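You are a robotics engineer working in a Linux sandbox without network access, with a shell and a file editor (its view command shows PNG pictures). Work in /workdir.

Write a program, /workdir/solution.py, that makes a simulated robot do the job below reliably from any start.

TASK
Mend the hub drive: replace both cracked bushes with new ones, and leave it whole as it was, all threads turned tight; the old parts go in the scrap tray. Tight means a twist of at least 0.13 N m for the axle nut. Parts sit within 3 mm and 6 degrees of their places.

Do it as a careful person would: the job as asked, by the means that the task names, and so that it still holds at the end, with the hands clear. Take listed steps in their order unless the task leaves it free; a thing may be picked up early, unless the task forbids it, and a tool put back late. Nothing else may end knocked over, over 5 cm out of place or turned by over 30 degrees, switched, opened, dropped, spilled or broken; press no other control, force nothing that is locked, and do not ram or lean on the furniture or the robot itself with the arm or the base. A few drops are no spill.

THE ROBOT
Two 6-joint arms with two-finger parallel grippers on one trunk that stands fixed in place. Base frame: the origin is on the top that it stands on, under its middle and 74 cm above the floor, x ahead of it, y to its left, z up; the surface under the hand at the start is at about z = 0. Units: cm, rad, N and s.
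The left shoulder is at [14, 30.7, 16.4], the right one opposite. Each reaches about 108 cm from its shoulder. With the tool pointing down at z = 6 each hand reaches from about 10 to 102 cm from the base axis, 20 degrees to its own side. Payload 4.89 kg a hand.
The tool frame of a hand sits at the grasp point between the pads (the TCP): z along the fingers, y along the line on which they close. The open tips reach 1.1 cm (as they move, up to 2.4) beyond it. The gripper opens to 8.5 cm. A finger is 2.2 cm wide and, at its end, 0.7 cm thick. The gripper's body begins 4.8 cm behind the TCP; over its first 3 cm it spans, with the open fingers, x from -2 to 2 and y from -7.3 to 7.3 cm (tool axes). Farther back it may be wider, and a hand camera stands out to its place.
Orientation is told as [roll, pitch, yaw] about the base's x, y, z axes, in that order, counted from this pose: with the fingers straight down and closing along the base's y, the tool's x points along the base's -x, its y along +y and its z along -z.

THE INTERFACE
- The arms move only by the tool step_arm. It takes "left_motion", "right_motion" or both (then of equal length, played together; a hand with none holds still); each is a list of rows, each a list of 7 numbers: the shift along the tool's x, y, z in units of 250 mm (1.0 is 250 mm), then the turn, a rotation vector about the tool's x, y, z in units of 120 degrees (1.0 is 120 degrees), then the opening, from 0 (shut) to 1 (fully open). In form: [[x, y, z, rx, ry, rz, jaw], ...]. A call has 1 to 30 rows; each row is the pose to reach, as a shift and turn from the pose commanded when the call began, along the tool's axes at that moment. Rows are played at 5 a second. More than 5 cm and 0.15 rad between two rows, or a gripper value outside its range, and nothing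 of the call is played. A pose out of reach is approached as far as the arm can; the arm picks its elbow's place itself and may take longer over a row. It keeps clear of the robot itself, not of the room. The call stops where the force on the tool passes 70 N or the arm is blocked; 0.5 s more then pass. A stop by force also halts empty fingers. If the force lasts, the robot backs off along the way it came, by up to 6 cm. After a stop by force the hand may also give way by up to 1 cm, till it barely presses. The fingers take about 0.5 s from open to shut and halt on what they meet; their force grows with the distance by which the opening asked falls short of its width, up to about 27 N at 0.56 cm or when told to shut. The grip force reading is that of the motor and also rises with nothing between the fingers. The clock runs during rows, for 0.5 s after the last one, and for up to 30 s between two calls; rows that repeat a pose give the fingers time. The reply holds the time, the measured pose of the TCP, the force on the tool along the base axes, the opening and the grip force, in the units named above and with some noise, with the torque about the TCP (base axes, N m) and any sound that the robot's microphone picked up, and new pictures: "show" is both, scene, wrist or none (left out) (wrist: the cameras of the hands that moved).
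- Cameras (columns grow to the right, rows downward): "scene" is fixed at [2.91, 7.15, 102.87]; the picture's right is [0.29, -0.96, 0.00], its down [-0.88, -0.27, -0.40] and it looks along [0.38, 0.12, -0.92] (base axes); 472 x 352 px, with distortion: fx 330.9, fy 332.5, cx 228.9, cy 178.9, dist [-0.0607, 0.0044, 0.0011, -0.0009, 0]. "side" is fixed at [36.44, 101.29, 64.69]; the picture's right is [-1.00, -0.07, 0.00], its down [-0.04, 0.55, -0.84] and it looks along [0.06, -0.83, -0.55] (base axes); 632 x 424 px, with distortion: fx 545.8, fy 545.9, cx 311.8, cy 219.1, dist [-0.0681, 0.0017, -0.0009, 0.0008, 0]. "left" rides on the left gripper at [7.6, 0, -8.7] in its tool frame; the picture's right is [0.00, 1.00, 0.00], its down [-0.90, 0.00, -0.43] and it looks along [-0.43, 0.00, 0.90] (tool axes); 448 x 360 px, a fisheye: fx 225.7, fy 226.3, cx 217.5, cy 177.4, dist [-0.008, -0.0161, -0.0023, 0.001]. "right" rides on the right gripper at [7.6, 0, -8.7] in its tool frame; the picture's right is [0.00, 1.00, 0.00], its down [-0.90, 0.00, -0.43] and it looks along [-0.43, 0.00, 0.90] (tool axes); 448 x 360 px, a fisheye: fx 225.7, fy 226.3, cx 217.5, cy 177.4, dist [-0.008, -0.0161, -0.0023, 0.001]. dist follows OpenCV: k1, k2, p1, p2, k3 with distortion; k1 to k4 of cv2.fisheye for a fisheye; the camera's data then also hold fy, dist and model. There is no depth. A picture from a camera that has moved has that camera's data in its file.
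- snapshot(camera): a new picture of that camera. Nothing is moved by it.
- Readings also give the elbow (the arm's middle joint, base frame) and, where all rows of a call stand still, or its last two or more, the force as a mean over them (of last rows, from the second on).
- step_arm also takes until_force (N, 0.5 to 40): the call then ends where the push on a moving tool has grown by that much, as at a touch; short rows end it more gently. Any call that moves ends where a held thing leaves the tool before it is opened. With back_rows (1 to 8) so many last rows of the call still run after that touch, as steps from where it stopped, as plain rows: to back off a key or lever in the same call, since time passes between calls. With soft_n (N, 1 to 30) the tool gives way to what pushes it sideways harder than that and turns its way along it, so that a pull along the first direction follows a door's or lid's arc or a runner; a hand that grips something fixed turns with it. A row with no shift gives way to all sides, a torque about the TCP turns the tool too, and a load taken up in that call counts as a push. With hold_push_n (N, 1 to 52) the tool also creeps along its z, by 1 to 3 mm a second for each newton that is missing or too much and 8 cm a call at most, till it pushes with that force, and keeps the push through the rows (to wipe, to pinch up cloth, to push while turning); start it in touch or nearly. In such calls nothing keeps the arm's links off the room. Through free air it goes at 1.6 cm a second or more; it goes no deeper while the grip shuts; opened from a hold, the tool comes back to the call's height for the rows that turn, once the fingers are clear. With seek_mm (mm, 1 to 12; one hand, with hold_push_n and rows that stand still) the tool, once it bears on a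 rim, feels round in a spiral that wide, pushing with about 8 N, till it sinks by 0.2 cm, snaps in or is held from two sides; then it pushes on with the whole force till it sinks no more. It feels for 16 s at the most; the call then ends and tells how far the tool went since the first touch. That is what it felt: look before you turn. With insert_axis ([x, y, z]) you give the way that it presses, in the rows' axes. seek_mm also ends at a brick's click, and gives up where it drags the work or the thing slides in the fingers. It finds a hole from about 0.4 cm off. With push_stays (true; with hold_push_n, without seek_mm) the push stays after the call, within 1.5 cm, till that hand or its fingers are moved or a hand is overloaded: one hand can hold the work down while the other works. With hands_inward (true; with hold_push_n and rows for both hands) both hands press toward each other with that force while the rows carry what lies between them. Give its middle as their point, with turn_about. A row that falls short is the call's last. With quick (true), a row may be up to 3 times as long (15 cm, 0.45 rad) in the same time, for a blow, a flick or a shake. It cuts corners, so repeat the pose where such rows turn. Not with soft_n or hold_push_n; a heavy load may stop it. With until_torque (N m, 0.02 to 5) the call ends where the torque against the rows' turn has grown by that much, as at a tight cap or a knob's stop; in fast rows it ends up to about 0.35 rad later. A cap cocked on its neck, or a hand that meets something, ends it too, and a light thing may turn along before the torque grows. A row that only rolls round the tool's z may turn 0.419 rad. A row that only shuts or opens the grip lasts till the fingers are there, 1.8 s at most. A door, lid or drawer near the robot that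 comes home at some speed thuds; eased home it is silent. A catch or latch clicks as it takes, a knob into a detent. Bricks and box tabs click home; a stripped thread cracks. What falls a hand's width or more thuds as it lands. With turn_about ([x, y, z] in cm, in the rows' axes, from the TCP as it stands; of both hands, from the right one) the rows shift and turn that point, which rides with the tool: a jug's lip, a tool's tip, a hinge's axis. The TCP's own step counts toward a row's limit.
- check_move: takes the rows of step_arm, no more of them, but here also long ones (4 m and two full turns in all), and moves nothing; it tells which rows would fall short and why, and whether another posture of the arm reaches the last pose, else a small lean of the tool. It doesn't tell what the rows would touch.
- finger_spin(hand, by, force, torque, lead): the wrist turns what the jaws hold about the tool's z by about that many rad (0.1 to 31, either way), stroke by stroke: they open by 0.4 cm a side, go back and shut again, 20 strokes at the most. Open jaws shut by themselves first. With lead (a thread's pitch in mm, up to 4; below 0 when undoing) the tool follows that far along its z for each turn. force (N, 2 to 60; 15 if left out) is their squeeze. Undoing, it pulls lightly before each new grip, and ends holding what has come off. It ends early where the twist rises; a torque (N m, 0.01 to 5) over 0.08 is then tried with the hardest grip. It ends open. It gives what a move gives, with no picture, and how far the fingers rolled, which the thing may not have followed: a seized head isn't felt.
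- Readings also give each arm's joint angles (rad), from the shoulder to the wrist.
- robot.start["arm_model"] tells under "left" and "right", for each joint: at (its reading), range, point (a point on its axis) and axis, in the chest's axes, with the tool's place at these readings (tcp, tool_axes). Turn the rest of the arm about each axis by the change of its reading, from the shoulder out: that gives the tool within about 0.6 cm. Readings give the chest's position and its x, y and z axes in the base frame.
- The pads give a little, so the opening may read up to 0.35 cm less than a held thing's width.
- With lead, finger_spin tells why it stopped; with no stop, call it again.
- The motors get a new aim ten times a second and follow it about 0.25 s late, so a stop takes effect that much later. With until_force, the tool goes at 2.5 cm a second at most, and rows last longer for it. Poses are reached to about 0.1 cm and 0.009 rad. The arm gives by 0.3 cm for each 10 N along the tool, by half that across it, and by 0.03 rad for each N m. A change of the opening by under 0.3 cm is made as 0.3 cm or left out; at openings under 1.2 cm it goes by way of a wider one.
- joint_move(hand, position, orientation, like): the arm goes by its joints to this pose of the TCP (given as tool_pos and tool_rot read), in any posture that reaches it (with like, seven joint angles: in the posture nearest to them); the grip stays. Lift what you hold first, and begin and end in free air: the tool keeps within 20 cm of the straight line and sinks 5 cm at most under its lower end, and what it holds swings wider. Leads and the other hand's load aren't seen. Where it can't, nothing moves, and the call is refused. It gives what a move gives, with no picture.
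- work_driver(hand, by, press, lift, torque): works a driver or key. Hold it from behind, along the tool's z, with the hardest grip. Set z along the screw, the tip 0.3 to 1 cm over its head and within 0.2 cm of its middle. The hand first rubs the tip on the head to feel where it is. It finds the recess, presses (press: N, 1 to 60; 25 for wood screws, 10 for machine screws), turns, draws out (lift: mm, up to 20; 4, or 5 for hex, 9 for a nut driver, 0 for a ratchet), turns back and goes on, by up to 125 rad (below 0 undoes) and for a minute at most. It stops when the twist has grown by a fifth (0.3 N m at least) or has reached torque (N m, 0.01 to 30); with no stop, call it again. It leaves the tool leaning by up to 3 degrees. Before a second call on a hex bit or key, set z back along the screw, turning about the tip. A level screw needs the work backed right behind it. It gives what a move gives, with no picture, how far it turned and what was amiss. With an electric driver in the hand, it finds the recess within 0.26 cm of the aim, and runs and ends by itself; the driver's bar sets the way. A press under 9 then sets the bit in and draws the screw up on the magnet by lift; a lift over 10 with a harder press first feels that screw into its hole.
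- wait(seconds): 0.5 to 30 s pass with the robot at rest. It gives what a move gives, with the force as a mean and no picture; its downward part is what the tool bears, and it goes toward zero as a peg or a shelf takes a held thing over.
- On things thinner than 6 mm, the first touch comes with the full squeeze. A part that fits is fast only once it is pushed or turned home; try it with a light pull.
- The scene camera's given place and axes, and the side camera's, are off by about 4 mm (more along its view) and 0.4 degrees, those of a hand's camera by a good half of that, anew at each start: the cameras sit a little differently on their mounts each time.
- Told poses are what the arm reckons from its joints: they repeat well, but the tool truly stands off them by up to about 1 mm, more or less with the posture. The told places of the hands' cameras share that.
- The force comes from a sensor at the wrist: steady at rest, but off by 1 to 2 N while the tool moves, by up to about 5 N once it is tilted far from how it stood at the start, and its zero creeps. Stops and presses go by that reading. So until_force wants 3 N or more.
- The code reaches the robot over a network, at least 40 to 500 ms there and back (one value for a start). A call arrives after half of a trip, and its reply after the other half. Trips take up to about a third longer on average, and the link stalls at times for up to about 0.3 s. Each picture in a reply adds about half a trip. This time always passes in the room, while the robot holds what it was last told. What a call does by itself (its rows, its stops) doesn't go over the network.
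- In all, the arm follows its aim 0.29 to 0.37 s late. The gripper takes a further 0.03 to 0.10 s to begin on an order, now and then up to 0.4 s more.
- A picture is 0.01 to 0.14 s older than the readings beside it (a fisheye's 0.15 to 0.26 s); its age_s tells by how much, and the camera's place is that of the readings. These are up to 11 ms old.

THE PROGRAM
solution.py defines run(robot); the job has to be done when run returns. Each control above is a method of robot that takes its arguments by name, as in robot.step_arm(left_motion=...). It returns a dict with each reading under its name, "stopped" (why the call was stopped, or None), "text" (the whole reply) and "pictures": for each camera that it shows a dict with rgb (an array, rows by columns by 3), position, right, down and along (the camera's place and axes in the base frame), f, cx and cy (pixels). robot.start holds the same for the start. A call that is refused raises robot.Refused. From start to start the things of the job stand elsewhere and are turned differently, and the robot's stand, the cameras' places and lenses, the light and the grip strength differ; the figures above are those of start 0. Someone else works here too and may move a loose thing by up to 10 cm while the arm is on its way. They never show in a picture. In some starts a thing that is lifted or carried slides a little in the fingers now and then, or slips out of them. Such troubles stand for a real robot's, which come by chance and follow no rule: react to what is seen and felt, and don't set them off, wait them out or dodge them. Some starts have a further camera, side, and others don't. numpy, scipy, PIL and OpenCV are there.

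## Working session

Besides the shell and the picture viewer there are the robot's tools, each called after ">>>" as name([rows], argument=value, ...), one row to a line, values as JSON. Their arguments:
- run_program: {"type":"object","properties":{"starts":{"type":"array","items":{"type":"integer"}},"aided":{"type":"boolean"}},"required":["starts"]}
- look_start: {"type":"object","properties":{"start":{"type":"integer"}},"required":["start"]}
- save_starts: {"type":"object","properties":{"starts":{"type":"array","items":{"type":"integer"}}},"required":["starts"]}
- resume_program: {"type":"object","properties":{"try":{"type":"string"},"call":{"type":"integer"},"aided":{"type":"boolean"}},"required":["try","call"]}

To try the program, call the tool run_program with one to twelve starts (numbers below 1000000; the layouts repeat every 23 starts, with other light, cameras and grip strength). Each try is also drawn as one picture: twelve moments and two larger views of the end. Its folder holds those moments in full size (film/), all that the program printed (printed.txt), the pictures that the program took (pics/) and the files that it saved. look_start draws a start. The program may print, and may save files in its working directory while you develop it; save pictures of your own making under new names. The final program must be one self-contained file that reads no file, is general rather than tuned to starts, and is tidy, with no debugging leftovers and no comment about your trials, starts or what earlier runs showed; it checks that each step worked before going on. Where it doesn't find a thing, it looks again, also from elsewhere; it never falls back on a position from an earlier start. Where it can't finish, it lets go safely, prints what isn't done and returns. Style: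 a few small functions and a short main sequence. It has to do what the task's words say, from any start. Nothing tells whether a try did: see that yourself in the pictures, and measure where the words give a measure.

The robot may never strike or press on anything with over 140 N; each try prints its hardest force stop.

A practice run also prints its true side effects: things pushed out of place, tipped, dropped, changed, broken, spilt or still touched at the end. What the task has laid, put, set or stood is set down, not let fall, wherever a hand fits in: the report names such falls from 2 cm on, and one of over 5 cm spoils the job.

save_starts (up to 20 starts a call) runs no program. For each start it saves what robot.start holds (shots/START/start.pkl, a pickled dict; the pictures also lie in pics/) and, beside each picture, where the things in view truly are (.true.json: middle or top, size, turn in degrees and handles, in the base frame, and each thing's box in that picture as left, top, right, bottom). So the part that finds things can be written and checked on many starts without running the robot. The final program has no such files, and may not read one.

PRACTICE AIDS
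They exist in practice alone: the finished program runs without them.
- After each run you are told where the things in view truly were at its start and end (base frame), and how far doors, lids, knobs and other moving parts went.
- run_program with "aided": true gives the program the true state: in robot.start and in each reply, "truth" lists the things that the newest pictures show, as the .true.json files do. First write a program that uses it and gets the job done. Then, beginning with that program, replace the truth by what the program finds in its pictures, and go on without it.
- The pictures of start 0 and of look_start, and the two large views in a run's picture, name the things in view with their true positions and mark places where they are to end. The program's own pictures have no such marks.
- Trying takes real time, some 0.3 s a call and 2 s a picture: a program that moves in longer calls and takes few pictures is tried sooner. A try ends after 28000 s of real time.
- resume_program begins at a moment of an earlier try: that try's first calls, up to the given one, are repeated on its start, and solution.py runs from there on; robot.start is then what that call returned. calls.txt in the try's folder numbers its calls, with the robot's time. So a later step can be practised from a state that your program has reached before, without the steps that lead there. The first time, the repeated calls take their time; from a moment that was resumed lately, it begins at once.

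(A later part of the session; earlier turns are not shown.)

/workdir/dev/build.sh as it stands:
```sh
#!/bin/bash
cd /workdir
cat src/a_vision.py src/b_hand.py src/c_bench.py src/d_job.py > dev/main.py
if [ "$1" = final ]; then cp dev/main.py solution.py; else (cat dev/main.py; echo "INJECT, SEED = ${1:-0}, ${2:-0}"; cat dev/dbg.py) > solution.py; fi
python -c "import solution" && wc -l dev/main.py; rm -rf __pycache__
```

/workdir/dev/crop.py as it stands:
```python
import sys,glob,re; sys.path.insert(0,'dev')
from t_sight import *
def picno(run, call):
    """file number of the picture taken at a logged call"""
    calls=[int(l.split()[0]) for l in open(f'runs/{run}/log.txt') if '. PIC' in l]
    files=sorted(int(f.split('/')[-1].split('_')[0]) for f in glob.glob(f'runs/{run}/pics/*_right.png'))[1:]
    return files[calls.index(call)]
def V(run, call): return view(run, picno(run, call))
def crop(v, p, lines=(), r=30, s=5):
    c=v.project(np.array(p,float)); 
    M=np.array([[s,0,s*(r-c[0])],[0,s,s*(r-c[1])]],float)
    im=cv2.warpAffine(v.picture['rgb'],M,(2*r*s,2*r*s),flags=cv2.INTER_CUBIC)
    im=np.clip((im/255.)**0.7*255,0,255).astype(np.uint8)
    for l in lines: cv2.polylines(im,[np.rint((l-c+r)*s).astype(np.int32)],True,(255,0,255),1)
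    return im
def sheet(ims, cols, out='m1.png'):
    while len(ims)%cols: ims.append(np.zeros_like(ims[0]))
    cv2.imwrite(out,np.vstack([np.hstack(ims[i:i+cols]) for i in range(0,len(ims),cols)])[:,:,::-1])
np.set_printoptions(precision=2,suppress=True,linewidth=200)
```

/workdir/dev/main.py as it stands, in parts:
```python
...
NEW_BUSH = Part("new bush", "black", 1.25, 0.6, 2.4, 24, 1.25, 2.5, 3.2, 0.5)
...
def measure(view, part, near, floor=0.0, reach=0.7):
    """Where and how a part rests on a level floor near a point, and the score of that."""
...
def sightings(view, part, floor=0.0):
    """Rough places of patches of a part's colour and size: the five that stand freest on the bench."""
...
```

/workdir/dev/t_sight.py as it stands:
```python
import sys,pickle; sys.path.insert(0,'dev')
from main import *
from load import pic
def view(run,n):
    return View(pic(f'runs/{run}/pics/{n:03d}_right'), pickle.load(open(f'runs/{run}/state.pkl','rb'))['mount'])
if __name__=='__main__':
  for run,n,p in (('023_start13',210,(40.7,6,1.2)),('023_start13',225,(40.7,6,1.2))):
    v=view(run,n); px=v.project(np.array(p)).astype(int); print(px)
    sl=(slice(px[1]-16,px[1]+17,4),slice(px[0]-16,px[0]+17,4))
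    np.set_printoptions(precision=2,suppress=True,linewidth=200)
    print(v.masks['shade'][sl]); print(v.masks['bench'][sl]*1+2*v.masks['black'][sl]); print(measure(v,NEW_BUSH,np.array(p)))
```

>>> run_program(starts=[0,2,3,4,5,6,8,10,13,14], aided=true)

```text
start 0: the program ran to its end; ended at 217 s after 103 calls; force stops 0; side effects: none; picture: runs/033_start0/film.png
truly, at the start (base frame, cm): new bush middle [30.5, 18.4, 1.2], turned -96.0 degrees; new bush middle [18.3, 2.8, 1.2], turned -157.0 degrees; chain sprocket middle [31.5, 8.0, 9.5], turned -90.0 degrees; axle spacer middle [31.5, 8.0, 11.9], turned -90.0 degrees; axle nut middle [31.5, 8.0, 13.2], turned -90.0 degrees; scrap top [30.7, 29.4, 0.4], turned -103.0 degrees; leaflet middle [58.8, 9.2, 13.3], turned -87.0 degrees
truly, at the end (base frame, cm): 
FAILED end
injected 0 slips 0

start 2: the program ran to its end; ended at 212 s after 102 calls; force stops 0; side effects: none; picture: runs/033_start2/film.png
truly, at the start (base frame, cm): new bush middle [36.7, -6.8, 1.2], turned -92.0 degrees; new bush middle [18.0, 5.1, 1.2], turned -32.0 degrees; chain sprocket middle [31.5, 8.0, 9.5], turned -90.0 degrees; axle spacer middle [31.5, 8.0, 11.9], turned -90.0 degrees; axle nut middle [31.5, 8.0, 13.2], turned -90.0 degrees; scrap top [25.0, 24.6, 0.4], turned -121.0 degrees; leaflet middle [55.0, 5.8, 13.3], turned -76.0 degrees
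truly, at the end (base frame, cm): new bush middle [36.7, -6.8, 1.2], turned -92.0 degrees; new bush middle [18.0, 5.1, 1.2], turned -32.0 degrees; new bush middle [29.0, 10.5, 7.9], turned -90.0 degrees; new bush middle [29.0, 5.5, 7.9], turned -90.0 degrees; chain sprocket middle [27.3, -4.9, 1.8], turned -142.0 degrees; axle spacer middle [17.0, 14.5, 0.7], turned -90.0 degrees; axle nut middle [35.7, 21.5, 0.7], turned -34.0 degrees; cracked bush middle [34.0, 5.5, 7.9], turned -90.0 degrees; cracked bush middle [34.0, 10.5, 7.9], turned -90.0 degrees; scrap top [25.0, 24.6, 0.4], turned -121.0 degrees; leaflet middle [55.0, 5.8, 13.3], turned -76.0 degrees; scrap tray middle [25.0, 24.6, 1.8], turned -121.0 degrees
drop 7.3 off [ -4.2 -12.9   1.8] tilt 0
FAILED end
injected 0 slips 0

start 3: the program ran to its end; ended at 214 s after 98 calls; force stops 0; side effects: none; picture: runs/033_start3/film.png
truly, at the start (base frame, cm): new bush middle [43.7, -1.8, 1.2], turned -179.0 degrees; new bush middle [33.4, -9.9, 1.2], turned 125.0 degrees; new bush middle [29.0, 0.5, 7.9], turned -90.0 degrees; chain sprocket middle [31.5, 3.0, 9.5], turned -90.0 degrees; axle spacer middle [31.5, 3.0, 11.9], turned -90.0 degrees; axle nut middle [31.5, 3.0, 13.2], turned -90.0 degrees; scrap top [34.5, 23.3, 0.4], turned -114.0 degrees; leaflet middle [60.9, 0.7, 13.3], turned -80.0 degrees
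truly, at the end (base frame, cm): new bush middle [43.7, -1.8, 1.2], turned -179.0 degrees; new bush middle [33.4, -9.9, 1.2], turned 125.0 degrees; new bush middle [29.0, 5.5, 7.9], turned -90.0 degrees; new bush middle [29.0, 0.5, 7.9], turned -90.0 degrees; chain sprocket middle [20.9, -10.2, 1.8], turned -76.0 degrees; axle spacer middle [42.4, 14.0, 0.7], turned -75.0 degrees; axle nut middle [23.2, 15.7, 0.7], turned 26.0 degrees; cracked bush middle [34.0, 0.5, 7.9], turned -90.0 degrees; cracked bush middle [34.0, 5.5, 7.9], turned -90.0 degrees; scrap top [34.5, 23.3, 0.4], turned -114.0 degrees; scrap tray middle [34.5, 23.3, 1.8], turned -114.0 degrees; leaflet middle [60.9, 0.7, 13.3], turned -80.0 degrees
drop 12.3 off [-10.6 -13.2   1.8] tilt 0
FAILED end
injected 0 slips 0

start 4: the program ran to its end; ended at 205 s after 96 calls; force stops 0; side effects: none; picture: runs/033_start4/film.png
truly, at the start (base frame, cm): new bush middle [26.4, -9.2, 1.2], turned 168.0 degrees; new bush middle [26.2, -4.1, 1.2], turned 72.0 degrees; chain sprocket middle [31.5, 13.0, 9.5], turned -90.0 degrees; axle spacer middle [31.5, 13.0, 11.9], turned -90.0 degrees; axle nut middle [31.5, 13.0, 13.2], turned -90.0 degrees; scrap top [36.1, 28.7, 0.4], turned -74.0 degrees; leaflet middle [60.4, 4.3, 13.3], turned -88.0 degrees; scrap tray middle [36.1, 28.7, 1.8], turned -74.0 degrees
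truly, at the end (base frame, cm): 
FAILED end
injected 0 slips 0

start 5: the program ran to its end; ended at 218 s after 101 calls; force stops 0; side effects: none; picture: runs/033_start5/film.png
truly, at the start (base frame, cm): new bush middle [21.1, -4.6, 1.2], turned 109.0 degrees; new bush middle [33.8, -10.0, 1.2], turned 11.0 degrees; chain sprocket middle [31.5, 3.0, 9.5], turned -90.0 degrees; axle spacer middle [31.5, 3.0, 11.9], turned -90.0 degrees; axle nut middle [31.5, 3.0, 13.2], turned -90.0 degrees; scrap top [17.2, 9.6, 0.4], turned -96.0 degrees; leaflet middle [51.8, 15.4, 13.3], turned -89.0 degrees
truly, at the end (base frame, cm): new bush middle [21.1, -4.6, 1.2], turned 109.0 degrees; new bush middle [33.8, -10.0, 1.2], turned 11.0 degrees; new bush middle [28.9, 5.5, 8.0], turned -89.0 degrees; new bush middle [29.0, 0.5, 7.9], turned -90.0 degrees; chain sprocket middle [38.4, 24.2, 1.8], turned 49.0 degrees; axle spacer middle [40.5, -11.0, 0.7], turned -91.0 degrees; axle nut middle [24.2, -11.0, 0.7], turned -34.0 degrees; cracked bush middle [34.0, 0.5, 7.9], turned -90.0 degrees; cracked bush middle [34.0, 5.5, 7.9], turned -90.0 degrees; scrap top [17.2, 9.6, 0.4], turned -96.0 degrees; scrap tray middle [17.2, 9.6, 1.8], turned -96.0 degrees; leaflet middle [58.4, 15.6, 13.3], turned -99.0 degrees
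drop 3.9 off [ 6.9 21.2  1.8] tilt 180
FAILED end
injected 0 slips 0

start 6: the program ran to its end; ended at 246 s after 102 calls; force stops 0; side effects: none; picture: runs/033_start6/film.png
truly, at the start (base frame, cm): new bush middle [22.6, -19.5, 1.2], turned -106.0 degrees; new bush middle [45.3, 3.1, 1.2], turned -101.0 degrees; chain sprocket middle [31.5, 8.0, 9.5], turned -90.0 degrees; axle spacer middle [31.5, 8.0, 11.9], turned -90.0 degrees; axle nut middle [31.5, 8.0, 13.2], turned -90.0 degrees; scrap top [32.8, 22.9, 0.4], turned -102.0 degrees; leaflet middle [59.6, 12.5, 13.3], turned -93.0 degrees; blue plug middle [39.4, -36.6, 0.7], turned -90.0 degrees
truly, at the end (base frame, cm): new bush middle [22.6, -19.5, 1.2], turned -106.0 degrees; new bush middle [45.3, 3.1, 1.2], turned -101.0 degrees; new bush middle [29.0, 10.5, 7.9], turned -90.0 degrees; new bush middle [29.0, 5.5, 7.9], turned -90.0 degrees; chain sprocket middle [23.5, -1.6, 2.5], turned -92.0 degrees; axle spacer middle [43.9, 17.5, 0.7], turned -59.0 degrees; axle nut middle [41.6, -3.7, 0.7], turned -4.0 degrees; cracked bush middle [34.0, 5.5, 7.9], turned -90.0 degrees; cracked bush middle [34.0, 10.5, 7.9], turned -90.0 degrees; scrap top [32.8, 22.9, 0.4], turned -102.0 degrees; scrap tray middle [32.8, 22.9, 1.8], turned -102.0 degrees; leaflet middle [59.6, 12.5, 13.3], turned -93.0 degrees
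drop 10.5 off [-7.9 -9.6  2.5] tilt 10
FAILED end
injected 0 slips 0

start 8: the program ran to its end; ended at 216 s after 97 calls; force stops 1, the hardest at 70 N; side effects: none; picture: runs/033_start8/film.png
truly, at the start (base frame, cm): new bush middle [22.4, -13.1, 1.2], turned -93.0 degrees; new bush middle [18.4, -21.3, 1.2], turned -115.0 degrees; chain sprocket middle [31.5, 3.0, 9.5], turned -90.0 degrees; axle spacer middle [31.5, 3.0, 11.9], turned -90.0 degrees; axle nut middle [31.5, 3.0, 13.2], turned -90.0 degrees; scrap top [28.5, 23.5, 0.4], turned -71.0 degrees; leaflet middle [53.9, 15.4, 13.3], turned -90.0 degrees; scrap tray middle [28.5, 23.5, 1.8], turned -71.0 degrees
truly, at the end (base frame, cm): new bush middle [22.4, -13.1, 1.2], turned -93.0 degrees; new bush middle [18.4, -21.3, 1.2], turned -115.0 degrees; new bush middle [29.0, 5.5, 7.9], turned -90.0 degrees; new bush middle [29.0, 0.5, 7.9], turned -90.0 degrees; chain sprocket middle [35.7, -76.1, 1.8], turned -61.0 degrees; axle spacer middle [19.3, -7.3, 0.7], turned -90.0 degrees; axle nut middle [20.3, 13.8, 0.7], turned 26.0 degrees; cracked bush middle [34.0, 0.5, 7.9], turned -90.0 degrees; cracked bush middle [34.0, 5.5, 7.9], turned -90.0 degrees; scrap top [28.5, 23.5, 0.4], turned -71.0 degrees; leaflet middle [59.8, 18.9, 13.3], turned -75.0 degrees; scrap tray middle [28.5, 23.5, 1.8], turned -71.0 degrees
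drop 11.1 off [  4.2 -79.1   1.8] tilt 180
FAILED end
injected 0 slips 0

start 10: the program ran to its end; ended at 220 s after 102 calls; force stops 0; side effects: none; picture: runs/033_start10/film.png
truly, at the start (base frame, cm): new bush middle [31.6, -4.4, 1.2], turned 86.0 degrees; new bush middle [15.1, 12.9, 1.2], turned 42.0 degrees; chain sprocket middle [31.5, 8.0, 9.5], turned -90.0 degrees; axle spacer middle [31.5, 8.0, 11.9], turned -90.0 degrees; axle nut middle [31.5, 8.0, 13.2], turned -90.0 degrees; scrap top [28.0, 27.2, 0.4], turned -109.0 degrees; leaflet middle [54.8, -2.3, 13.3], turned -88.0 degrees
truly, at the end (base frame, cm): new bush middle [31.6, -4.4, 1.2], turned 86.0 degrees; new bush middle [15.1, 12.9, 1.2], turned 42.0 degrees; new bush middle [29.0, 10.5, 7.9], turned -90.0 degrees; new bush middle [29.0, 5.5, 7.9], turned -90.0 degrees; chain sprocket middle [17.8, -6.7, 1.8], turned 7.0 degrees; axle spacer middle [40.3, -6.1, 0.7], turned -135.0 degrees; axle nut middle [40.1, 20.5, 0.7], turned 56.0 degrees; cracked bush middle [34.0, 5.5, 7.9], turned -90.0 degrees; cracked bush middle [34.0, 10.5, 7.9], turned -90.0 degrees; scrap top [28.0, 27.2, 0.4], turned -109.0 degrees; leaflet middle [54.8, -2.3, 13.3], turned -88.0 degrees; scrap tray middle [28.0, 27.2, 1.8], turned -109.0 degrees
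drop 3.9 off [-13.7 -14.7   1.8] tilt 180
FAILED end
injected 0 slips 0

start 13: the program ran to its end; ended at 251 s after 104 calls; force stops 0; side effects: none; picture: runs/033_start13/film.png
truly, at the start (base frame, cm): new bush middle [38.4, -11.0, 1.2], turned -103.0 degrees; new bush middle [40.7, 6.0, 1.2], turned -102.0 degrees; chain sprocket middle [31.5, 3.0, 9.5], turned -90.0 degrees; axle spacer middle [31.5, 3.0, 11.9], turned -90.0 degrees; axle nut middle [31.5, 3.0, 13.2], turned -90.0 degrees; scrap top [26.2, 21.4, 0.4], turned -121.0 degrees; leaflet middle [55.0, -7.3, 13.3], turned -95.0 degrees
truly, at the end (base frame, cm): new bush middle [38.4, -11.0, 1.2], turned -103.0 degrees; new bush middle [40.7, 6.0, 1.2], turned -102.0 degrees; new bush middle [29.0, 5.5, 7.9], turned -90.0 degrees; new bush middle [29.0, 0.5, 7.9], turned -91.0 degrees; chain sprocket middle [27.0, -4.6, 5.3], turned -91.0 degrees; axle spacer middle [18.9, 11.5, 0.7], turned -90.0 degrees; axle nut middle [37.3, 16.3, 0.7], turned 56.0 degrees; cracked bush middle [34.0, 0.5, 7.9], turned -90.0 degrees; cracked bush middle [34.0, 5.5, 7.9], turned -90.0 degrees; scrap top [26.2, 21.4, 0.4], turned -121.0 degrees; leaflet middle [55.0, -7.3, 13.3], turned -95.0 degrees; scrap tray middle [26.2, 21.4, 1.8], turned -121.0 degrees
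drop 7.3 off [-4.5 -7.6  5.3] tilt 48
FAILED end
injected 0 slips 0

start 14: the program ran to its end; ended at 251 s after 102 calls; force stops 0; side effects: none; picture: runs/033_start14/film.png
truly, at the start (base frame, cm): new bush middle [2.4, -7.7, 1.2], turned 20.0 degrees; new bush middle [30.9, -17.3, 1.2], turned 154.0 degrees; chain sprocket middle [31.5, 8.0, 9.5], turned -90.0 degrees; axle spacer middle [31.5, 8.0, 11.9], turned -90.0 degrees; axle nut middle [31.5, 8.0, 13.2], turned -90.0 degrees; scrap top [27.8, 29.8, 0.4], turned -60.0 degrees; leaflet middle [58.1, 21.6, 13.3], turned -82.0 degrees
truly, at the end (base frame, cm): new bush middle [2.4, -7.7, 1.2], turned 20.0 degrees; new bush middle [30.9, -17.3, 1.2], turned 154.0 degrees; new bush middle [29.0, 5.5, 7.9], turned -90.0 degrees; chain sprocket middle [31.8, 5.8, 12.3], turned -90.0 degrees; axle spacer middle [20.5, -3.5, 0.7], turned -90.0 degrees; axle nut middle [38.2, 22.0, 0.7], turned 56.0 degrees; cracked bush middle [34.0, 10.5, 7.9], turned -90.0 degrees; scrap top [27.8, 29.8, 0.4], turned -60.0 degrees; leaflet middle [58.1, 21.6, 13.3], turned -82.0 degrees; scrap tray middle [27.8, 29.8, 1.8], turned -60.0 degrees
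drop 1.0 off [ 0.3 -2.2 12.3] tilt 48
FAILED end
injected 0 slips 0
```

```bash
cd /workdir; grep -n "left the tool" -B8 -A14 runs/023_start1/log.txt | cut -c1-190 | grep -v TRUE | head -30; cat runs/023_start1/printed.txt; dev/build.sh 0.007 11
```

```text
131-  92   199    . r [31.35, 18.09, 12.43] [0.0, 0.0, 0.712] F [-0.3, 0.0, 1.0] Tz 0.0 gap 5.96 {'until_force': 6} 
132-  93   200    . r [31.36, 17.96, 12.44] [0.0, -0.002, 0.712] F [-0.3, 0.0, 1.1] Tz 0.0 gap 5.96  
133-  94   201    . r [31.36, 17.96, 12.43] [0.0, -0.002, 0.712] F [-0.4, 0.1, 0.8] Tz 0.0 gap 5.96  
134-  95   203    . r [31.36, 18.06, 12.44] [0.0, -0.002, 0.712] F [-0.2, -0.1, 0.9] Tz 0.02 gap 5.96  
135-  95   203    > take_hold sprocket Pl([31.37 18.02  9.5 ],-0.00,False)
136-  96   205     . r [31.37, 18.05, 12.45] [0.002, -0.002, 0.714] F [-0.3, -0.1, 0.8] Tz 0.01 gap 4.12  
137-  96   205    < take_hold True
138-  96   205   < reach_onto_drive True
139:  97   209   . r [31.4, 18.1, 19.57] [-0.005, 0.0, 0.714] F [-0.1, 0.1, -0.1] Tz -0.03 gap 0.0 {'until_force': 25} STOP stopped in row 19 (right hand): the held thing left the tool; the 
140-  97   209   > reach_onto_drive sprocket [31.37 18.02  0.  ] 7.70 0.71
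141-  98   210    . r [31.41, 18.1, 19.59] [-0.003, -0.002, 0.714] F [0.0, 0.2, -0.1] Tz -0.03 gap 5.96  
142-  99   212    . r [31.34, 17.96, 17.24] [-0.003, -0.002, 0.714] F [-0.6, 0.2, 0.8] Tz 0.01 gap 5.96  
143- 100   214    . r [31.34, 17.99, 12.38] [-0.003, 0.0, 0.714] F [0.1, 0.0, 0.7] Tz 0.01 gap 5.96 {'until_force': 6} 
144- 101   216    . r [31.33, 17.99, 12.53] [-0.003, -0.002, 0.714] F [0.0, 0.1, 0.8] Tz 0.0 gap 5.96  
145- 102   217    . r [31.43, 17.99, 12.42] [-0.003, -0.002, 0.714] F [-0.3, 0.0, 1.1] Tz -0.01 gap 5.96  
146- 103   218    . r [31.38, 18.03, 12.47] [-0.003, -0.002, 0.714] F [-0.1, 0.0, 0.8] Tz -0.02 gap 5.96  
147- 103   218    > take_hold sprocket Pl([31.37 18.02  9.5 ],-0.00,False)
148- 104   220     . r [31.38, 18.02, 12.48] [-0.003, -0.002, 0.714] F [-0.3, 0.3, 0.6] Tz 0.0 gap 4.12  
149- 104   220    < take_hold True
150- 104   220   < reach_onto_drive True
151- 105   224   . r [31.43, 18.03, 19.55] [-0.003, -0.002, 0.714] F [0.3, 0.1, -4.9] Tz 0.0 gap 4.12 {'until_force': 25} 
152- 105   224   > park
153- 105   224    > best_pose [Po([41.99 35.26  4.78],-4.00,-0.00),Po([41.99 35.26  4.78],-3.74,-0.00),Po([41.99 35.25  4.78],-3.48,-0.00),Po([41.99 35.25  4.78],-3.21,-0.00),Po([41.99 35.25
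slips 0
1017 dev/main.py
```

>>> run_program(starts=[111,112,113,114,115,116,117,118,119,120], aided=true)

```text
start 111: the program ran to its end; ended at 610 s after 308 calls; force stops 0; side effects: none; picture: runs/034_start111/film.png
truly, at the start (base frame, cm): new bush middle [18.3, -18.6, 1.2], turned -35.0 degrees; new bush middle [25.8, -9.2, 1.2], turned -3.0 degrees; chain sprocket middle [31.5, 8.0, 9.5], turned -90.0 degrees; axle spacer middle [31.5, 8.0, 11.9], turned -90.0 degrees; axle nut middle [31.5, 8.0, 13.2], turned -90.0 degrees; scrap top [20.4, 24.0, 0.4], turned -106.0 degrees; leaflet middle [55.7, 0.6, 13.3], turned -82.0 degrees
truly, at the end (base frame, cm): new bush middle [34.1, 10.5, 7.9], turned 9.0 degrees; new bush middle [34.1, 5.5, 7.9], turned 61.0 degrees; chain sprocket middle [31.5, 8.0, 9.5], turned -90.0 degrees; axle spacer middle [31.5, 8.0, 11.9], turned -136.0 degrees; axle nut middle [31.5, 8.0, 13.2], turned 53.0 degrees; cracked bush middle [20.8, 26.5, 1.6], turned -169.0 degrees; cracked bush middle [19.8, 21.7, 1.6], turned -64.0 degrees; scrap top [20.4, 24.0, 0.4], turned -106.0 degrees; leaflet middle [55.7, 0.6, 13.3], turned -82.0 degrees; scrap tray middle [20.4, 24.0, 1.8], turned -106.0 degrees
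injected 0 slips 0

start 112: the program ran to its end; ended at 666 s after 361 calls; force stops 0; side effects: none; picture: runs/034_start112/film.png
truly, at the start (base frame, cm): new bush middle [35.9, -18.0, 1.2], turned 89.0 degrees; new bush middle [45.4, -1.9, 1.2], turned -175.0 degrees; chain sprocket middle [31.5, 3.0, 9.5], turned -90.0 degrees; axle spacer middle [31.5, 3.0, 11.9], turned -90.0 degrees; axle nut middle [31.5, 3.0, 13.2], turned -90.0 degrees; scrap top [18.0, 22.0, 0.4], turned -112.0 degrees; leaflet middle [62.5, 11.8, 13.3], turned -85.0 degrees
truly, at the end (base frame, cm): new bush middle [34.1, 5.6, 7.9], turned 133.0 degrees; new bush middle [34.1, 0.5, 7.9], turned -90.0 degrees; chain sprocket middle [31.6, 3.0, 9.5], turned -90.0 degrees; axle spacer middle [31.4, 3.0, 11.9], turned -61.0 degrees; axle nut middle [31.5, 3.0, 13.2], turned 107.0 degrees; cracked bush middle [18.5, 24.2, 1.6], turned -139.0 degrees; cracked bush middle [17.1, 19.8, 1.6], turned -79.0 degrees; scrap top [18.0, 22.0, 0.4], turned -112.0 degrees; scrap tray middle [18.0, 22.0, 1.8], turned -112.0 degrees; leaflet middle [62.5, 11.8, 13.3], turned -85.0 degrees
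injected 4 slips 1

start 113: the program ran to its end; ended at 923 s after 483 calls; force stops 0; side effects: none; picture: runs/034_start113/film.png
truly, at the start (base frame, cm): new bush middle [21.4, 0.3, 1.2], turned -91.0 degrees; new bush middle [32.9, -16.3, 1.2], turned -97.0 degrees; chain sprocket middle [31.5, 3.0, 9.5], turned -90.0 degrees; axle spacer middle [31.5, 3.0, 11.9], turned -90.0 degrees; axle nut middle [31.5, 3.0, 13.2], turned -90.0 degrees; scrap top [30.7, 22.5, 0.4], turned -90.0 degrees; leaflet middle [58.3, 13.6, 13.3], turned -108.0 degrees; scrap tray middle [30.7, 22.5, 1.8], turned -90.0 degrees
truly, at the end (base frame, cm): new bush middle [34.0, 0.5, 7.9], turned 52.0 degrees; new bush middle [34.1, 5.6, 7.9], turned -132.0 degrees; chain sprocket middle [31.5, 3.0, 9.5], turned -90.0 degrees; axle spacer middle [31.4, 3.0, 11.9], turned -91.0 degrees; axle nut middle [31.5, 3.0, 13.2], turned 99.0 degrees; cracked bush middle [30.5, 25.0, 1.6], turned -109.0 degrees; cracked bush middle [30.6, 20.1, 1.6], turned -49.0 degrees; scrap top [30.7, 22.5, 0.4], turned -90.0 degrees; scrap tray middle [30.7, 22.5, 1.8], turned -90.0 degrees; leaflet middle [58.3, 13.6, 13.3], turned -108.0 degrees
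injected 6 slips 0

start 114: the program ran to its end; ended at 1056 s after 484 calls; force stops 0; side effects: none; picture: runs/034_start114/film.png
truly, at the start (base frame, cm): new bush middle [35.7, -19.6, 1.2], turned 116.0 degrees; new bush middle [42.6, 11.6, 1.2], turned -155.0 degrees; chain sprocket middle [31.5, 8.0, 9.5], turned -90.0 degrees; axle spacer middle [31.5, 8.0, 11.9], turned -90.0 degrees; axle nut middle [31.5, 8.0, 13.2], turned -90.0 degrees; cracked bush middle [34.0, 5.5, 7.9], turned -90.0 degrees; scrap top [28.0, 23.1, 0.4], turned -98.0 degrees; leaflet middle [64.0, 20.6, 13.3], turned -90.0 degrees; blue plug middle [39.4, -36.6, 0.7], turned -90.0 degrees
truly, at the end (base frame, cm): new bush middle [34.0, 10.6, 7.9], turned 160.0 degrees; new bush middle [34.1, 5.5, 7.9], turned 153.0 degrees; chain sprocket middle [31.5, 8.0, 9.5], turned -90.0 degrees; axle spacer middle [31.5, 8.0, 11.9], turned -45.0 degrees; axle nut middle [31.5, 8.0, 13.2], turned -75.0 degrees; cracked bush middle [28.4, 25.5, 1.6], turned -139.0 degrees; cracked bush middle [27.7, 20.6, 1.6], turned -64.0 degrees; scrap top [28.0, 23.1, 0.4], turned -98.0 degrees; scrap tray middle [28.0, 23.1, 1.8], turned -98.0 degrees; leaflet middle [64.0, 20.6, 13.3], turned -90.0 degrees
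injected 5 slips 0

start 115: the program ran to its end; ended at 1143 s after 440 calls; force stops 0; side effects: none; picture: runs/034_start115/film.png
truly, at the start (base frame, cm): new bush middle [30.5, 18.4, 1.2], turned -96.0 degrees; new bush middle [18.3, 2.8, 1.2], turned -157.0 degrees; chain sprocket middle [31.5, 8.0, 9.5], turned -90.0 degrees; axle spacer middle [31.5, 8.0, 11.9], turned -90.0 degrees; axle nut middle [31.5, 8.0, 13.2], turned -90.0 degrees; scrap top [30.7, 29.4, 0.4], turned -103.0 degrees; leaflet middle [58.8, 9.2, 13.3], turned -87.0 degrees
truly, at the end (base frame, cm): new bush middle [29.0, 18.7, 1.2], turned -46.0 degrees; new bush middle [34.0, 5.4, 7.9], turned 56.0 degrees; new bush middle [29.0, 10.5, 7.9], turned -90.0 degrees; new bush middle [29.0, 5.5, 7.9], turned -90.0 degrees; chain sprocket middle [19.4, -9.9, 1.8], turned -90.0 degrees; axle spacer middle [21.5, 20.0, 0.7], turned -31.0 degrees; axle nut middle [39.3, 20.3, 0.7], turned 56.0 degrees; cracked bush middle [31.2, 31.4, 1.6], turned -169.0 degrees; cracked bush middle [30.3, 27.0, 1.6], turned -79.0 degrees; scrap top [30.7, 29.4, 0.4], turned -103.0 degrees; scrap tray middle [30.7, 29.4, 1.8], turned -103.0 degrees; leaflet middle [58.8, 9.2, 13.3], turned -87.0 degrees
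Stopped: no new bush is to be found where it can be taken up. Not done: swap bushes, build drive
injected 1 slips 0

start 116: the program ran to its end; ended at 450 s after 209 calls; force stops 0; side effects: none; picture: runs/034_start116/film.png
truly, at the start (base frame, cm): new bush middle [22.4, -8.3, 1.2], turned 107.0 degrees; new bush middle [36.6, 3.0, 1.2], turned -161.0 degrees; chain sprocket middle [31.5, 18.0, 9.5], turned -90.0 degrees; axle spacer middle [31.5, 18.0, 11.9], turned -90.0 degrees; axle nut middle [31.5, 18.0, 13.2], turned -90.0 degrees; scrap top [11.1, 13.9, 0.4], turned -47.0 degrees; leaflet middle [56.8, 9.2, 13.3], turned -102.0 degrees
truly, at the end (base frame, cm): new bush middle [22.4, -8.3, 1.2], turned 107.0 degrees; new bush middle [36.6, 3.0, 1.2], turned -161.0 degrees; chain sprocket middle [31.5, 18.0, 9.5], turned -90.0 degrees; axle spacer middle [31.5, 17.9, 11.9], turned -90.0 degrees; axle nut middle [31.5, 22.6, 9.9], turned -31.0 degrees; scrap top [11.1, 13.9, 0.4], turned -47.0 degrees; scrap tray middle [11.1, 13.9, 1.8], turned -47.0 degrees
Stopped: no axle nut is to be found where it can be taken up. Not done: strip drive, swap bushes, build drive
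injected 1 slips 0

start 117: the program ran to its end; ended at 889 s after 393 calls; force stops 0; side effects: none; picture: runs/034_start117/film.png
truly, at the start (base frame, cm): new bush middle [36.7, -6.8, 1.2], turned -92.0 degrees; new bush middle [18.0, 5.1, 1.2], turned -32.0 degrees; new bush middle [29.0, 10.5, 7.9], turned -90.0 degrees; chain sprocket middle [31.5, 8.0, 9.5], turned -90.0 degrees; axle spacer middle [31.5, 8.0, 11.9], turned -90.0 degrees; axle nut middle [31.5, 8.0, 13.2], turned -90.0 degrees; cracked bush middle [34.0, 5.5, 7.9], turned -90.0 degrees; scrap top [25.0, 24.6, 0.4], turned -121.0 degrees; leaflet middle [55.0, 5.8, 13.3], turned -76.0 degrees
truly, at the end (base frame, cm): new bush middle [34.1, 10.5, 7.9], turned -47.0 degrees; new bush middle [34.1, 5.5, 7.9], turned 41.0 degrees; new bush middle [29.0, 10.5, 7.9], turned -90.0 degrees; chain sprocket middle [31.5, 8.0, 9.5], turned -90.0 degrees; axle spacer middle [31.4, 8.0, 11.9], turned -170.0 degrees; axle nut middle [31.5, 8.0, 13.2], turned 171.0 degrees; cracked bush middle [25.9, 26.6, 1.6], turned -4.0 degrees; cracked bush middle [23.7, 22.5, 1.6], turned -64.0 degrees; scrap top [25.0, 24.6, 0.4], turned -121.0 degrees; leaflet middle [55.0, 5.8, 13.3], turned -76.0 degrees; scrap tray middle [25.0, 24.6, 1.8], turned -121.0 degrees
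injected 5 slips 0

start 118: the program ran to its end; ended at 866 s after 426 calls; force stops 0; side effects: none; picture: runs/034_start118/film.png
truly, at the start (base frame, cm): new bush middle [43.7, -1.8, 1.2], turned -179.0 degrees; new bush middle [33.4, -9.9, 1.2], turned 125.0 degrees; chain sprocket middle [31.5, 3.0, 9.5], turned -90.0 degrees; axle spacer middle [31.5, 3.0, 11.9], turned -90.0 degrees; axle nut middle [31.5, 3.0, 13.2], turned -90.0 degrees; scrap top [34.5, 23.3, 0.4], turned -114.0 degrees; leaflet middle [60.9, 0.7, 13.3], turned -80.0 degrees; scrap tray middle [34.5, 23.3, 1.8], turned -114.0 degrees
truly, at the end (base frame, cm): new bush middle [34.0, 5.5, 7.9], turned 76.0 degrees; new bush middle [34.1, 0.5, 7.9], turned -85.0 degrees; chain sprocket middle [31.5, 3.0, 9.5], turned -90.0 degrees; axle spacer middle [31.4, 3.0, 11.9], turned 90.0 degrees; axle nut middle [31.5, 3.0, 13.2], turned 108.0 degrees; cracked bush middle [33.6, 21.1, 1.6], turned -139.0 degrees; cracked bush middle [35.1, 25.6, 1.6], turned -79.0 degrees; scrap top [34.5, 23.3, 0.4], turned -114.0 degrees; scrap tray middle [34.5, 23.3, 1.8], turned -114.0 degrees; leaflet middle [60.9, 0.7, 13.3], turned -80.0 degrees
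injected 3 slips 0

start 119: the program ran to its end; ended at 592 s after 297 calls; force stops 0; side effects: none; picture: runs/034_start119/film.png
truly, at the start (base frame, cm): new bush middle [26.4, -9.2, 1.2], turned 168.0 degrees; new bush middle [26.2, -4.1, 1.2], turned 72.0 degrees; new bush middle [29.0, 10.5, 7.9], turned -90.0 degrees; chain sprocket middle [31.5, 13.0, 9.5], turned -90.0 degrees; axle spacer middle [31.5, 13.0, 11.9], turned -90.0 degrees; axle nut middle [31.5, 13.0, 13.2], turned -90.0 degrees; scrap top [36.1, 28.7, 0.4], turned -74.0 degrees; leaflet middle [60.4, 4.3, 13.3], turned -88.0 degrees
truly, at the end (base frame, cm): new bush middle [34.0, 15.5, 7.9], turned -149.0 degrees; new bush middle [34.1, 10.5, 7.9], turned 129.0 degrees; new bush middle [29.0, 10.5, 7.9], turned -90.0 degrees; chain sprocket middle [31.5, 13.0, 9.5], turned -90.0 degrees; axle spacer middle [31.5, 13.0, 11.9], turned -105.0 degrees; axle nut middle [28.5, 9.6, 10.3], turned 133.0 degrees; scrap top [36.1, 28.7, 0.4], turned -74.0 degrees; wiring chart middle [64.5, -55.0, 21.8], turned -90.0 degrees; green plug middle [39.5, -42.0, 0.6], turned -90.0 degrees; blue plug middle [39.4, -36.4, 0.7], turned -90.0 degrees; blue plug middle [39.4, -31.6, 0.7], turned -90.0 degrees; blue lead middle [28.6, -34.0, 0.3]
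Stopped: the hand can't get to where it has to go. Not done: build drive
injected 2 slips 0

start 120: the program ran to its end; ended at 778 s after 399 calls; force stops 0; side effects: none; picture: runs/034_start120/film.png
truly, at the start (base frame, cm): new bush middle [21.1, -4.6, 1.2], turned 109.0 degrees; new bush middle [33.8, -10.0, 1.2], turned 11.0 degrees; chain sprocket middle [31.5, 3.0, 9.5], turned -90.0 degrees; axle spacer middle [31.5, 3.0, 11.9], turned -90.0 degrees; axle nut middle [31.5, 3.0, 13.2], turned -90.0 degrees; scrap top [17.2, 9.6, 0.4], turned -96.0 degrees; leaflet middle [51.8, 15.4, 13.3], turned -89.0 degrees
truly, at the end (base frame, cm): new bush middle [34.0, 5.6, 7.9], turned 40.0 degrees; new bush middle [34.1, 0.5, 7.9], turned 114.0 degrees; chain sprocket middle [31.5, 3.0, 9.5], turned -89.0 degrees; axle spacer middle [31.5, 3.0, 11.9], turned -105.0 degrees; axle nut middle [31.5, 3.0, 13.2], turned 98.0 degrees; cracked bush middle [17.5, 11.9, 1.6], turned -124.0 degrees; cracked bush middle [17.1, 7.3, 1.6], turned -49.0 degrees; scrap top [17.2, 9.6, 0.4], turned -96.0 degrees; leaflet middle [51.8, 15.4, 13.3], turned -89.0 degrees; scrap tray middle [17.2, 9.6, 1.8], turned -96.0 degrees
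injected 2 slips 0
```

```bash
cd /workdir; f(){ awk '/INJECT/{f=1} f' runs/034_start$1/log.txt | grep -v 'best_pose\|tray_in\|\. l \[\|\. check\|< pick\|PIC' | cut -c1-140; }; echo 115; f 115 | grep -v '\. r \[' | head -48; echo 119; f 119 | tail -32
```

```text
115
 157   384    INJECT new bush 3 14
 157   388   ! bring Slipped 
 157   388   > bring new bush [34.01  5.46  9.1 ] 8.00 fn
 157   388    > fetch new bush
 157   388     > pick new bush Pl([28.99 14.98  1.2 ],0.00,False)
 157   388      > look_down new bush Pl([28.99 14.98  1.2 ],0.00,False)
 161   396       . TRUE new bush (29.0, 18.7, 1.2) -46.0 90
 161   396       > seen new bush [view] [28.99 14.98  1.2 ]
 161   396       < seen [Pl([18.33  2.83  1.2 ],0.00,False)]
 161   396      < look_down Pl([18.33  2.83  1.2 ],0.00,False)
 161   396      > look_down new bush Pl([18.33  2.83  1.2 ],0.00,False)
 164   400      < look_down Pl([18.28  2.84  1.2 ],0.00,False)
 164   400      > reach_for new bush Pl([18.28  2.84  1.2 ],0.00,False)
 168   408       fit new bush [Pl([18.3   2.86  1.2 ],-0.02,False),0.95] from Pl([18.28  2.84  1.2 ],0.00,False)
 170   413       > take_hold new bush Pl([18.3   2.86  1.2 ],-0.02,False)
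 171   415       < take_hold True
 171   415      < reach_for True
 174   426    > has_slid
 175   426     . TRUE new bush (33.9, 5.5, 16.0) 53.0 0
 175   426     fit new bush [Pl([34.06  5.53 16.02],3.65,False),0.73] from Pl([33.99  5.47 16.02],3.65,False)
 175   426    < has_slid False
 175   426   < bring Po([34.01  5.46 11.23],2.36,-0.00)
 175   426   > feel_in Po([34.01  5.46 11.23],2.36,-0.00) 0.60
 193   464   < feel_in True
 193   464   > press_home [34.01  5.46  9.1 ]
 199   477   < press_home True
 199   477  > fit_part new bush [33.99 10.55  9.1 ] 8.00 7.40 fn fn
 199   477   > bring new bush [33.99 10.55  9.1 ] 8.00 fn
 199   477    > fetch new bush
 199   477     > seen new bush [] [31.46  8.    0.  ]
 199   477     < seen []
 199   477     > survey [0. 0. 0.]
 203   486      . TRUE new bush (34.0, 5.4, 7.9) 56.0 0
 209   496     > seen new bush [view,view,view,view] [31.46  8.    0.  ]
 209   496     < seen [Pl([28.95 18.88  1.25],0.60,True)]
 209   496     > pick new bush Pl([28.95 18.88  1.25],0.60,True)
 209   496      > look_down new bush Pl([28.95 18.88  1.25],0.60,True)
 213   504      < look_down Pl([28.98 18.61  1.25],0.80,True)
 213   504      > reach_for new bush Pl([28.98 18.61  1.25],0.80,True)
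 217   517       fit new bush [Pl([29.09 18.76  1.25],0.82,True),0.81] from Pl([28.98 18.61  1.25],0.80,True)
 219   522      < reach_for False
 219   522      > look_down new bush Pl([28.98 18.61  1.25],0.80,True)
 223   528      < look_down Pl([29.03 18.73  1.25],0.78,True)
 223   528      > reach_for new bush Pl([29.03 18.73  1.25],0.78,True)
 227   538       fit new bush [Pl([29.04 18.69  1.25],0.83,True),0.86] from Pl([29.03 18.73  1.25],0.78,True)
 229   543      < reach_for False
 229   543      > look_down new bush Pl([29.03 18.73  1.25],0.78,True)
 233   551       . TRUE cracked bush (31.2, 31.3, 1.6) -169.0 0
119
 273   559      > survey [0. 0. 0.]
 274   562       . r [29.44, 10.44, 28.97] [0.002, -0.295, 1.045] F [-0.8, 0.0, -0.3] Tz -0.04 gap 3.56  
 275   563       . r [29.44, 10.45, 28.96] [0.002, -0.295, 1.045] F [-0.5, -0.1, -0.2] Tz -0.03 gap 8.53  
 276   566       . r [37.97, -17.97, 29.04] [0.0, 0.096, 0.0] F [-0.2, 0.5, -0.5] Tz 0.01 gap 8.53  
 278   568       . r [37.95, 9.98, 28.97] [-0.002, 0.096, 0.0] F [-0.3, -0.1, -0.3] Tz 0.01 gap 8.53  
 280   571       . r [25.97, 13.97, 29.13] [0.002, 0.353, 0.0] F [-0.1, -0.3, 0.2] Tz -0.01 gap 8.53  
 282   573       . r [26.05, -9.98, 28.94] [0.002, 0.353, 0.0] F [0.5, 0.0, 0.1] Tz -0.01 gap 8.53  
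 283   573      > seen axle nut [view,view,view,view] [29.78 11.1   0.65]
 283   573      < seen [Pl([ 45.29 -38.62   0.95],0.92,True),Pl([ 46.03 -40.4    0.95],2.40,True)]
 283   573      > pick axle nut Pl([ 45.29 -38.62   0.95],0.92,True)
 283   573       > look_down axle nut Pl([ 45.29 -38.62   0.95],0.92,True)
 285   577        . r [44.75, -38.53, 17.44] [0.0, -0.304, -0.126] F [-1.1, 0.8, -0.3] Tz 0.02 gap 8.53  
 286   579        . r [44.75, -38.53, 17.43] [0.0, -0.304, -0.126] F [-0.8, 0.7, -0.3] Tz 0.02 gap 3.6  
 287   579        > seen axle nut [view] [ 45.29 -38.62   0.95]
 287   579        < seen [Pl([ 47.92 -39.66   0.95],0.70,True)]
 287   579       < look_down Pl([ 47.92 -39.66   0.95],0.70,True)
 287   579       > look_down axle nut Pl([ 47.92 -39.66   0.95],0.70,True)
 289   581        . r [46.73, -38.99, 17.49] [0.01, -0.286, -0.326] F [-28.4, 11.6, 11.4] Tz 0.77 gap 3.72  
 290   582        . r [46.72, -39.09, 17.47] [0.009, -0.286, -0.325] F [-51.5, 22.6, 20.5] Tz 1.45 gap 3.84  
 291   584        . r [47.69, -39.58, 28.46] [-0.012, -0.316, -0.363] F [-0.9, 0.4, -0.8] Tz 0.03 gap 3.6  
 293   589        . r [46.7, -39.1, 17.49] [0.011, -0.286, -0.335] F [-22.9, 15.0, 11.8] Tz 0.63 gap 3.81  
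 293   589       ! look_down Trouble the hand can't get to where it has to go
 293   589      ! pick Trouble the hand can't get to where it has to go
 293   589     ! fetch Trouble the hand can't get to where it has to go
 293   589    ! take_off Trouble the hand can't get to where it has to go
 293   589   ! fit_part Trouble the hand can't get to where it has to go
 293   589  ! fit_nut Trouble the hand can't get to where it has to go
 293   589 ! build_drive Trouble the hand can't get to where it has to go
 293   589 > withdraw
 294   590  . r [46.7, -39.1, 17.49] [0.013, -0.285, -0.335] F [-22.9, 15.3, 12.2] Tz 0.61 gap 3.81  
 295   592  . r [47.1, -39.25, 29.69] [-0.002, -0.297, -0.353] F [-0.8, 0.2, -0.9] Tz 0.04 gap 3.6  
 295   592 mount [np.float64(0.01351), np.float64(-0.06223), np.float64(0.13343), np.float64(0.00016), np.float64(-0.00027), np.float64(0.00
```

```bash
cd /workdir; f(){ grep -v 'tray_in\|\. l \[\|< pick\|PIC\|> best_pose' runs/034_start$1/log.txt | cut -c1-150; }; f 115 | awk '$1>=213 && $1<=262' | grep -v "look_down\|TRUE" | head -60; grep -c "reach_for False" runs/034_start115/log.txt
```

```text
 213   504      > reach_for new bush Pl([28.98 18.61  1.25],0.80,True)
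 214   504       < best_pose Po([29.6  19.25  2.56],0.80,0.85)
 215   511       . r [29.52, 19.23, 17.3] [-0.002, 0.846, 0.803] F [1.3, -1.3, 1.5] Tz -0.19 gap 4.2  
 216   517       . r [29.55, 19.18, 5.7] [-0.002, 0.847, 0.801] F [1.7, -1.0, 1.9] Tz -0.2 gap 4.2 {'until_force': 6} 
 217   517       fit new bush [Pl([29.09 18.76  1.25],0.82,True),0.81] from Pl([28.98 18.61  1.25],0.80,True)
 218   519       . r [29.71, 19.46, 5.82] [-0.002, 0.847, 0.801] F [1.5, -1.4, 1.1] Tz -0.22 gap 4.2  
 219   522       . r [29.72, 19.48, 3.27] [0.0, 0.845, 0.805] F [0.9, -1.4, 2.2] Tz -0.13 gap 4.2 {'until_force': 6} STOP stopped in row 8 (right hand
 219   522      < reach_for False
 220   522       < best_pose Po([28.98 18.61  3.25],1.32,0)
 221   525       . r [29.76, 19.52, 17.23] [-0.002, 0.846, 0.801] F [1.3, -1.2, 1.2] Tz -0.2 gap 4.2  
 222   528       . r [28.97, 18.58, 17.27] [0.0, 0.002, 1.322] F [0.6, -0.1, 0.0] Tz 0.03 gap 4.2  
 223   528      > reach_for new bush Pl([29.03 18.73  1.25],0.78,True)
 224   528       < best_pose Po([29.66 19.35  2.56],0.78,0.85)
 225   532       . r [29.59, 19.37, 17.26] [0.007, 0.848, 0.789] F [1.7, -1.2, 1.5] Tz -0.21 gap 4.2  
 226   538       . r [29.61, 19.32, 5.77] [0.009, 0.848, 0.791] F [1.8, -1.6, 1.5] Tz -0.23 gap 4.2 {'until_force': 6} 
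 227   538       fit new bush [Pl([29.04 18.69  1.25],0.83,True),0.86] from Pl([29.03 18.73  1.25],0.78,True)
 228   540       . r [29.73, 19.31, 5.75] [-0.011, 0.85, 0.768] F [1.6, -1.5, 1.4] Tz -0.22 gap 4.2  
 229   543       . r [29.71, 19.3, 3.23] [-0.005, 0.848, 0.772] F [1.6, -1.8, 3.0] Tz -0.22 gap 4.2 {'until_force': 6} STOP stopped in row 8 (right ha
 229   543      < reach_for False
 230   543       < best_pose Po([29.03 18.73  3.25],-1.31,0)
 231   546       . r [29.73, 19.34, 17.27] [-0.01, 0.85, 0.768] F [1.7, -1.3, 1.0] Tz -0.23 gap 4.2  
 232   551       . r [29.01, 18.78, 17.21] [0.0, -0.004, -1.314] F [0.6, 0.1, 0.2] Tz 0.01 gap 4.2  
 233   551      > reach_for new bush Pl([28.93 18.6   1.25],0.86,True)
 234   551       < best_pose Po([28.28 17.85  2.78],0.86,-0.35)
 235   557       . r [28.29, 17.79, 17.27] [0.005, -0.347, 0.859] F [-0.4, 1.0, -0.5] Tz -0.05 gap 4.2  
 236   563       . r [28.31, 17.85, 6.25] [-0.003, -0.347, 0.859] F [-0.6, 0.4, 5.5] Tz -0.04 gap 4.24 {'until_force': 6} 
 237   563       fit new bush [Pl([28.99 18.72  1.25],0.80,True),0.86] from Pl([28.93 18.6   1.25],0.86,True)
 238   565       . r [28.31, 18.01, 6.17] [-0.009, -0.351, 0.862] F [-2.8, 0.4, 9.8] Tz -0.1 gap 4.24  
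 239   567       . r [28.29, 18.04, 6.15] [-0.01, -0.356, 0.859] F [-1.9, 2.2, 1.1] Tz -0.03 gap 4.2 {'until_force': 6} STOP stopped in row 2 (right h
 239   567      < reach_for False
 240   567       < best_pose Po([28.93 18.6   3.25],-1.76,0)
 241   570       . r [28.48, 17.83, 17.2] [0.009, -0.356, 0.857] F [-0.3, 0.2, -0.8] Tz -0.02 gap 4.2  
 242   575       . r [28.99, 18.68, 17.27] [0.0, -0.007, -1.754] F [0.4, -0.1, 0.1] Tz 0.02 gap 4.2  
 243   575      > reach_for new bush Pl([28.95 18.59  1.25],0.86,True)
 244   575       < best_pose Po([29.52 19.26  2.56],0.86,0.85)
 245   582       . r [29.5, 19.19, 17.27] [-0.001, 0.847, 0.857] F [1.8, -1.3, 1.3] Tz -0.24 gap 4.2  
 246   588       . r [29.51, 19.18, 5.74] [-0.002, 0.848, 0.855] F [1.7, -1.6, 1.8] Tz -0.23 gap 4.2 {'until_force': 6} 
 247   588       fit new bush [Pl([29.07 18.72  1.25],0.80,True),0.82] from Pl([28.95 18.59  1.25],0.86,True)
 248   590       . r [29.66, 19.42, 5.76] [-0.002, 0.847, 0.855] F [1.2, -1.5, 1.5] Tz -0.19 gap 4.2  
 249   593       . r [29.63, 19.43, 3.18] [0.002, 0.845, 0.859] F [1.3, -1.4, 1.8] Tz -0.19 gap 4.2 {'until_force': 6} STOP stopped in row 8 (right ha
 249   593      < reach_for False
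 250   593       < best_pose Po([28.95 18.59  3.25],-1.76,0)
 251   597       . r [29.63, 19.45, 17.25] [-0.002, 0.847, 0.855] F [1.4, -2.0, 1.0] Tz -0.26 gap 4.2  
 252   602       . r [28.98, 18.64, 17.23] [-0.002, -0.002, -1.758] F [0.5, -0.3, 0.1] Tz 0.0 gap 4.2  
 253   602      > reach_for new bush Pl([29.   18.64  1.25],0.82,True)
 254   602       < best_pose Po([28.32 17.92  2.78],0.82,-0.35)
 255   609       . r [28.29, 17.86, 17.25] [0.005, -0.355, 0.818] F [-0.2, 0.5, -0.9] Tz -0.01 gap 4.2  
 256   615       . r [28.26, 17.81, 6.26] [-0.003, -0.354, 0.819] F [-0.7, 0.5, -0.2] Tz -0.05 gap 4.2 {'until_force': 6} STOP stopped in row 7 (right
 257   615       fit new bush [Pl([29.01 18.74  1.25],0.76,True),0.88] from Pl([29.   18.64  1.25],0.82,True)
 258   618       . r [28.25, 18.02, 6.2] [-0.009, -0.355, 0.819] F [-0.9, -0.6, 4.8] Tz -0.08 gap 4.24  
 259   619       . r [28.21, 18.04, 6.19] [-0.009, -0.353, 0.821] F [-1.7, 1.3, 0.8] Tz -0.06 gap 4.2 {'until_force': 6} STOP stopped in row 3 (right 
 259   619      < reach_for False
 259   619     > rummage new bush [31.46  8.    0.  ] 8.00
 260   622      . r [28.47, 17.96, 18.98] [-0.002, -0.354, 0.817] F [-0.1, 0.5, -0.6] Tz -0.03 gap 4.2  
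 261   624      . r [28.46, 17.97, 18.95] [0.0, -0.354, 0.817] F [-0.2, 0.6, -0.8] Tz -0.03 gap 8.51  
 262   629      . r [32.73, 4.21, 19.01] [-0.003, -0.002, -1.237] F [0.5, 0.0, 0.0] Tz 0.02 gap 8.51  
16
```

```bash
cd /workdir; cat > dev/t115.py <<'EOF'
from crop import *
run='034_start115'; ims=[]
for call in (161,213,217,227):
    v=V(run,call); ims.append(cv2.resize(v.picture['rgb'],None,fx=1.0,fy=1.0))
    print(call,sightings(v,NEW_BUSH),measure(v,NEW_BUSH,np.array([29,18.7,0])))
v=V('034_start119',287); ims.append(v.picture['rgb'])
v=V('034_start119',277); ims.append(v.picture['rgb'])
sheet(ims,3)
EOF
python dev/t115.py
```

```text
161 [array([6. , 1.5, 1.2]), array([18.25,  2.75,  1.2 ]), array([29.  , 18.75,  1.2 ])] (Place(middle=array([29.03, 18.73,  1.25]), yaw=np.float64(0.8), lying=True), np.float64(0.6613163439730633))
213 [array([23.25, -4.25,  1.2 ]), array([21.75, 10.75,  1.2 ]), array([29. , 18.5,  1.2])] (Place(middle=array([28.99, 18.62,  1.25]), yaw=np.float64(0.8), lying=True), np.float64(0.9517494522053895))
217 [array([38.25, -9.25,  1.2 ]), array([-4.  , 13.25,  1.2 ]), array([29.  , 18.75,  1.2 ])] (Place(middle=array([29.1 , 18.76,  1.25]), yaw=np.float64(0.78), lying=True), np.float64(0.7947471914520465))
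227 [array([ 13.75, -36.25,   1.2 ]), array([38. , -9.5,  1.2]), array([-4.25, 13.  ,  1.2 ]), array([29.  , 18.75,  1.2 ])] (Place(middle=array([29.05, 18.69,  1.25]), yaw=np.float64(0.8400000000000001), lying=True), np.float64(0.8609543586462238))
```

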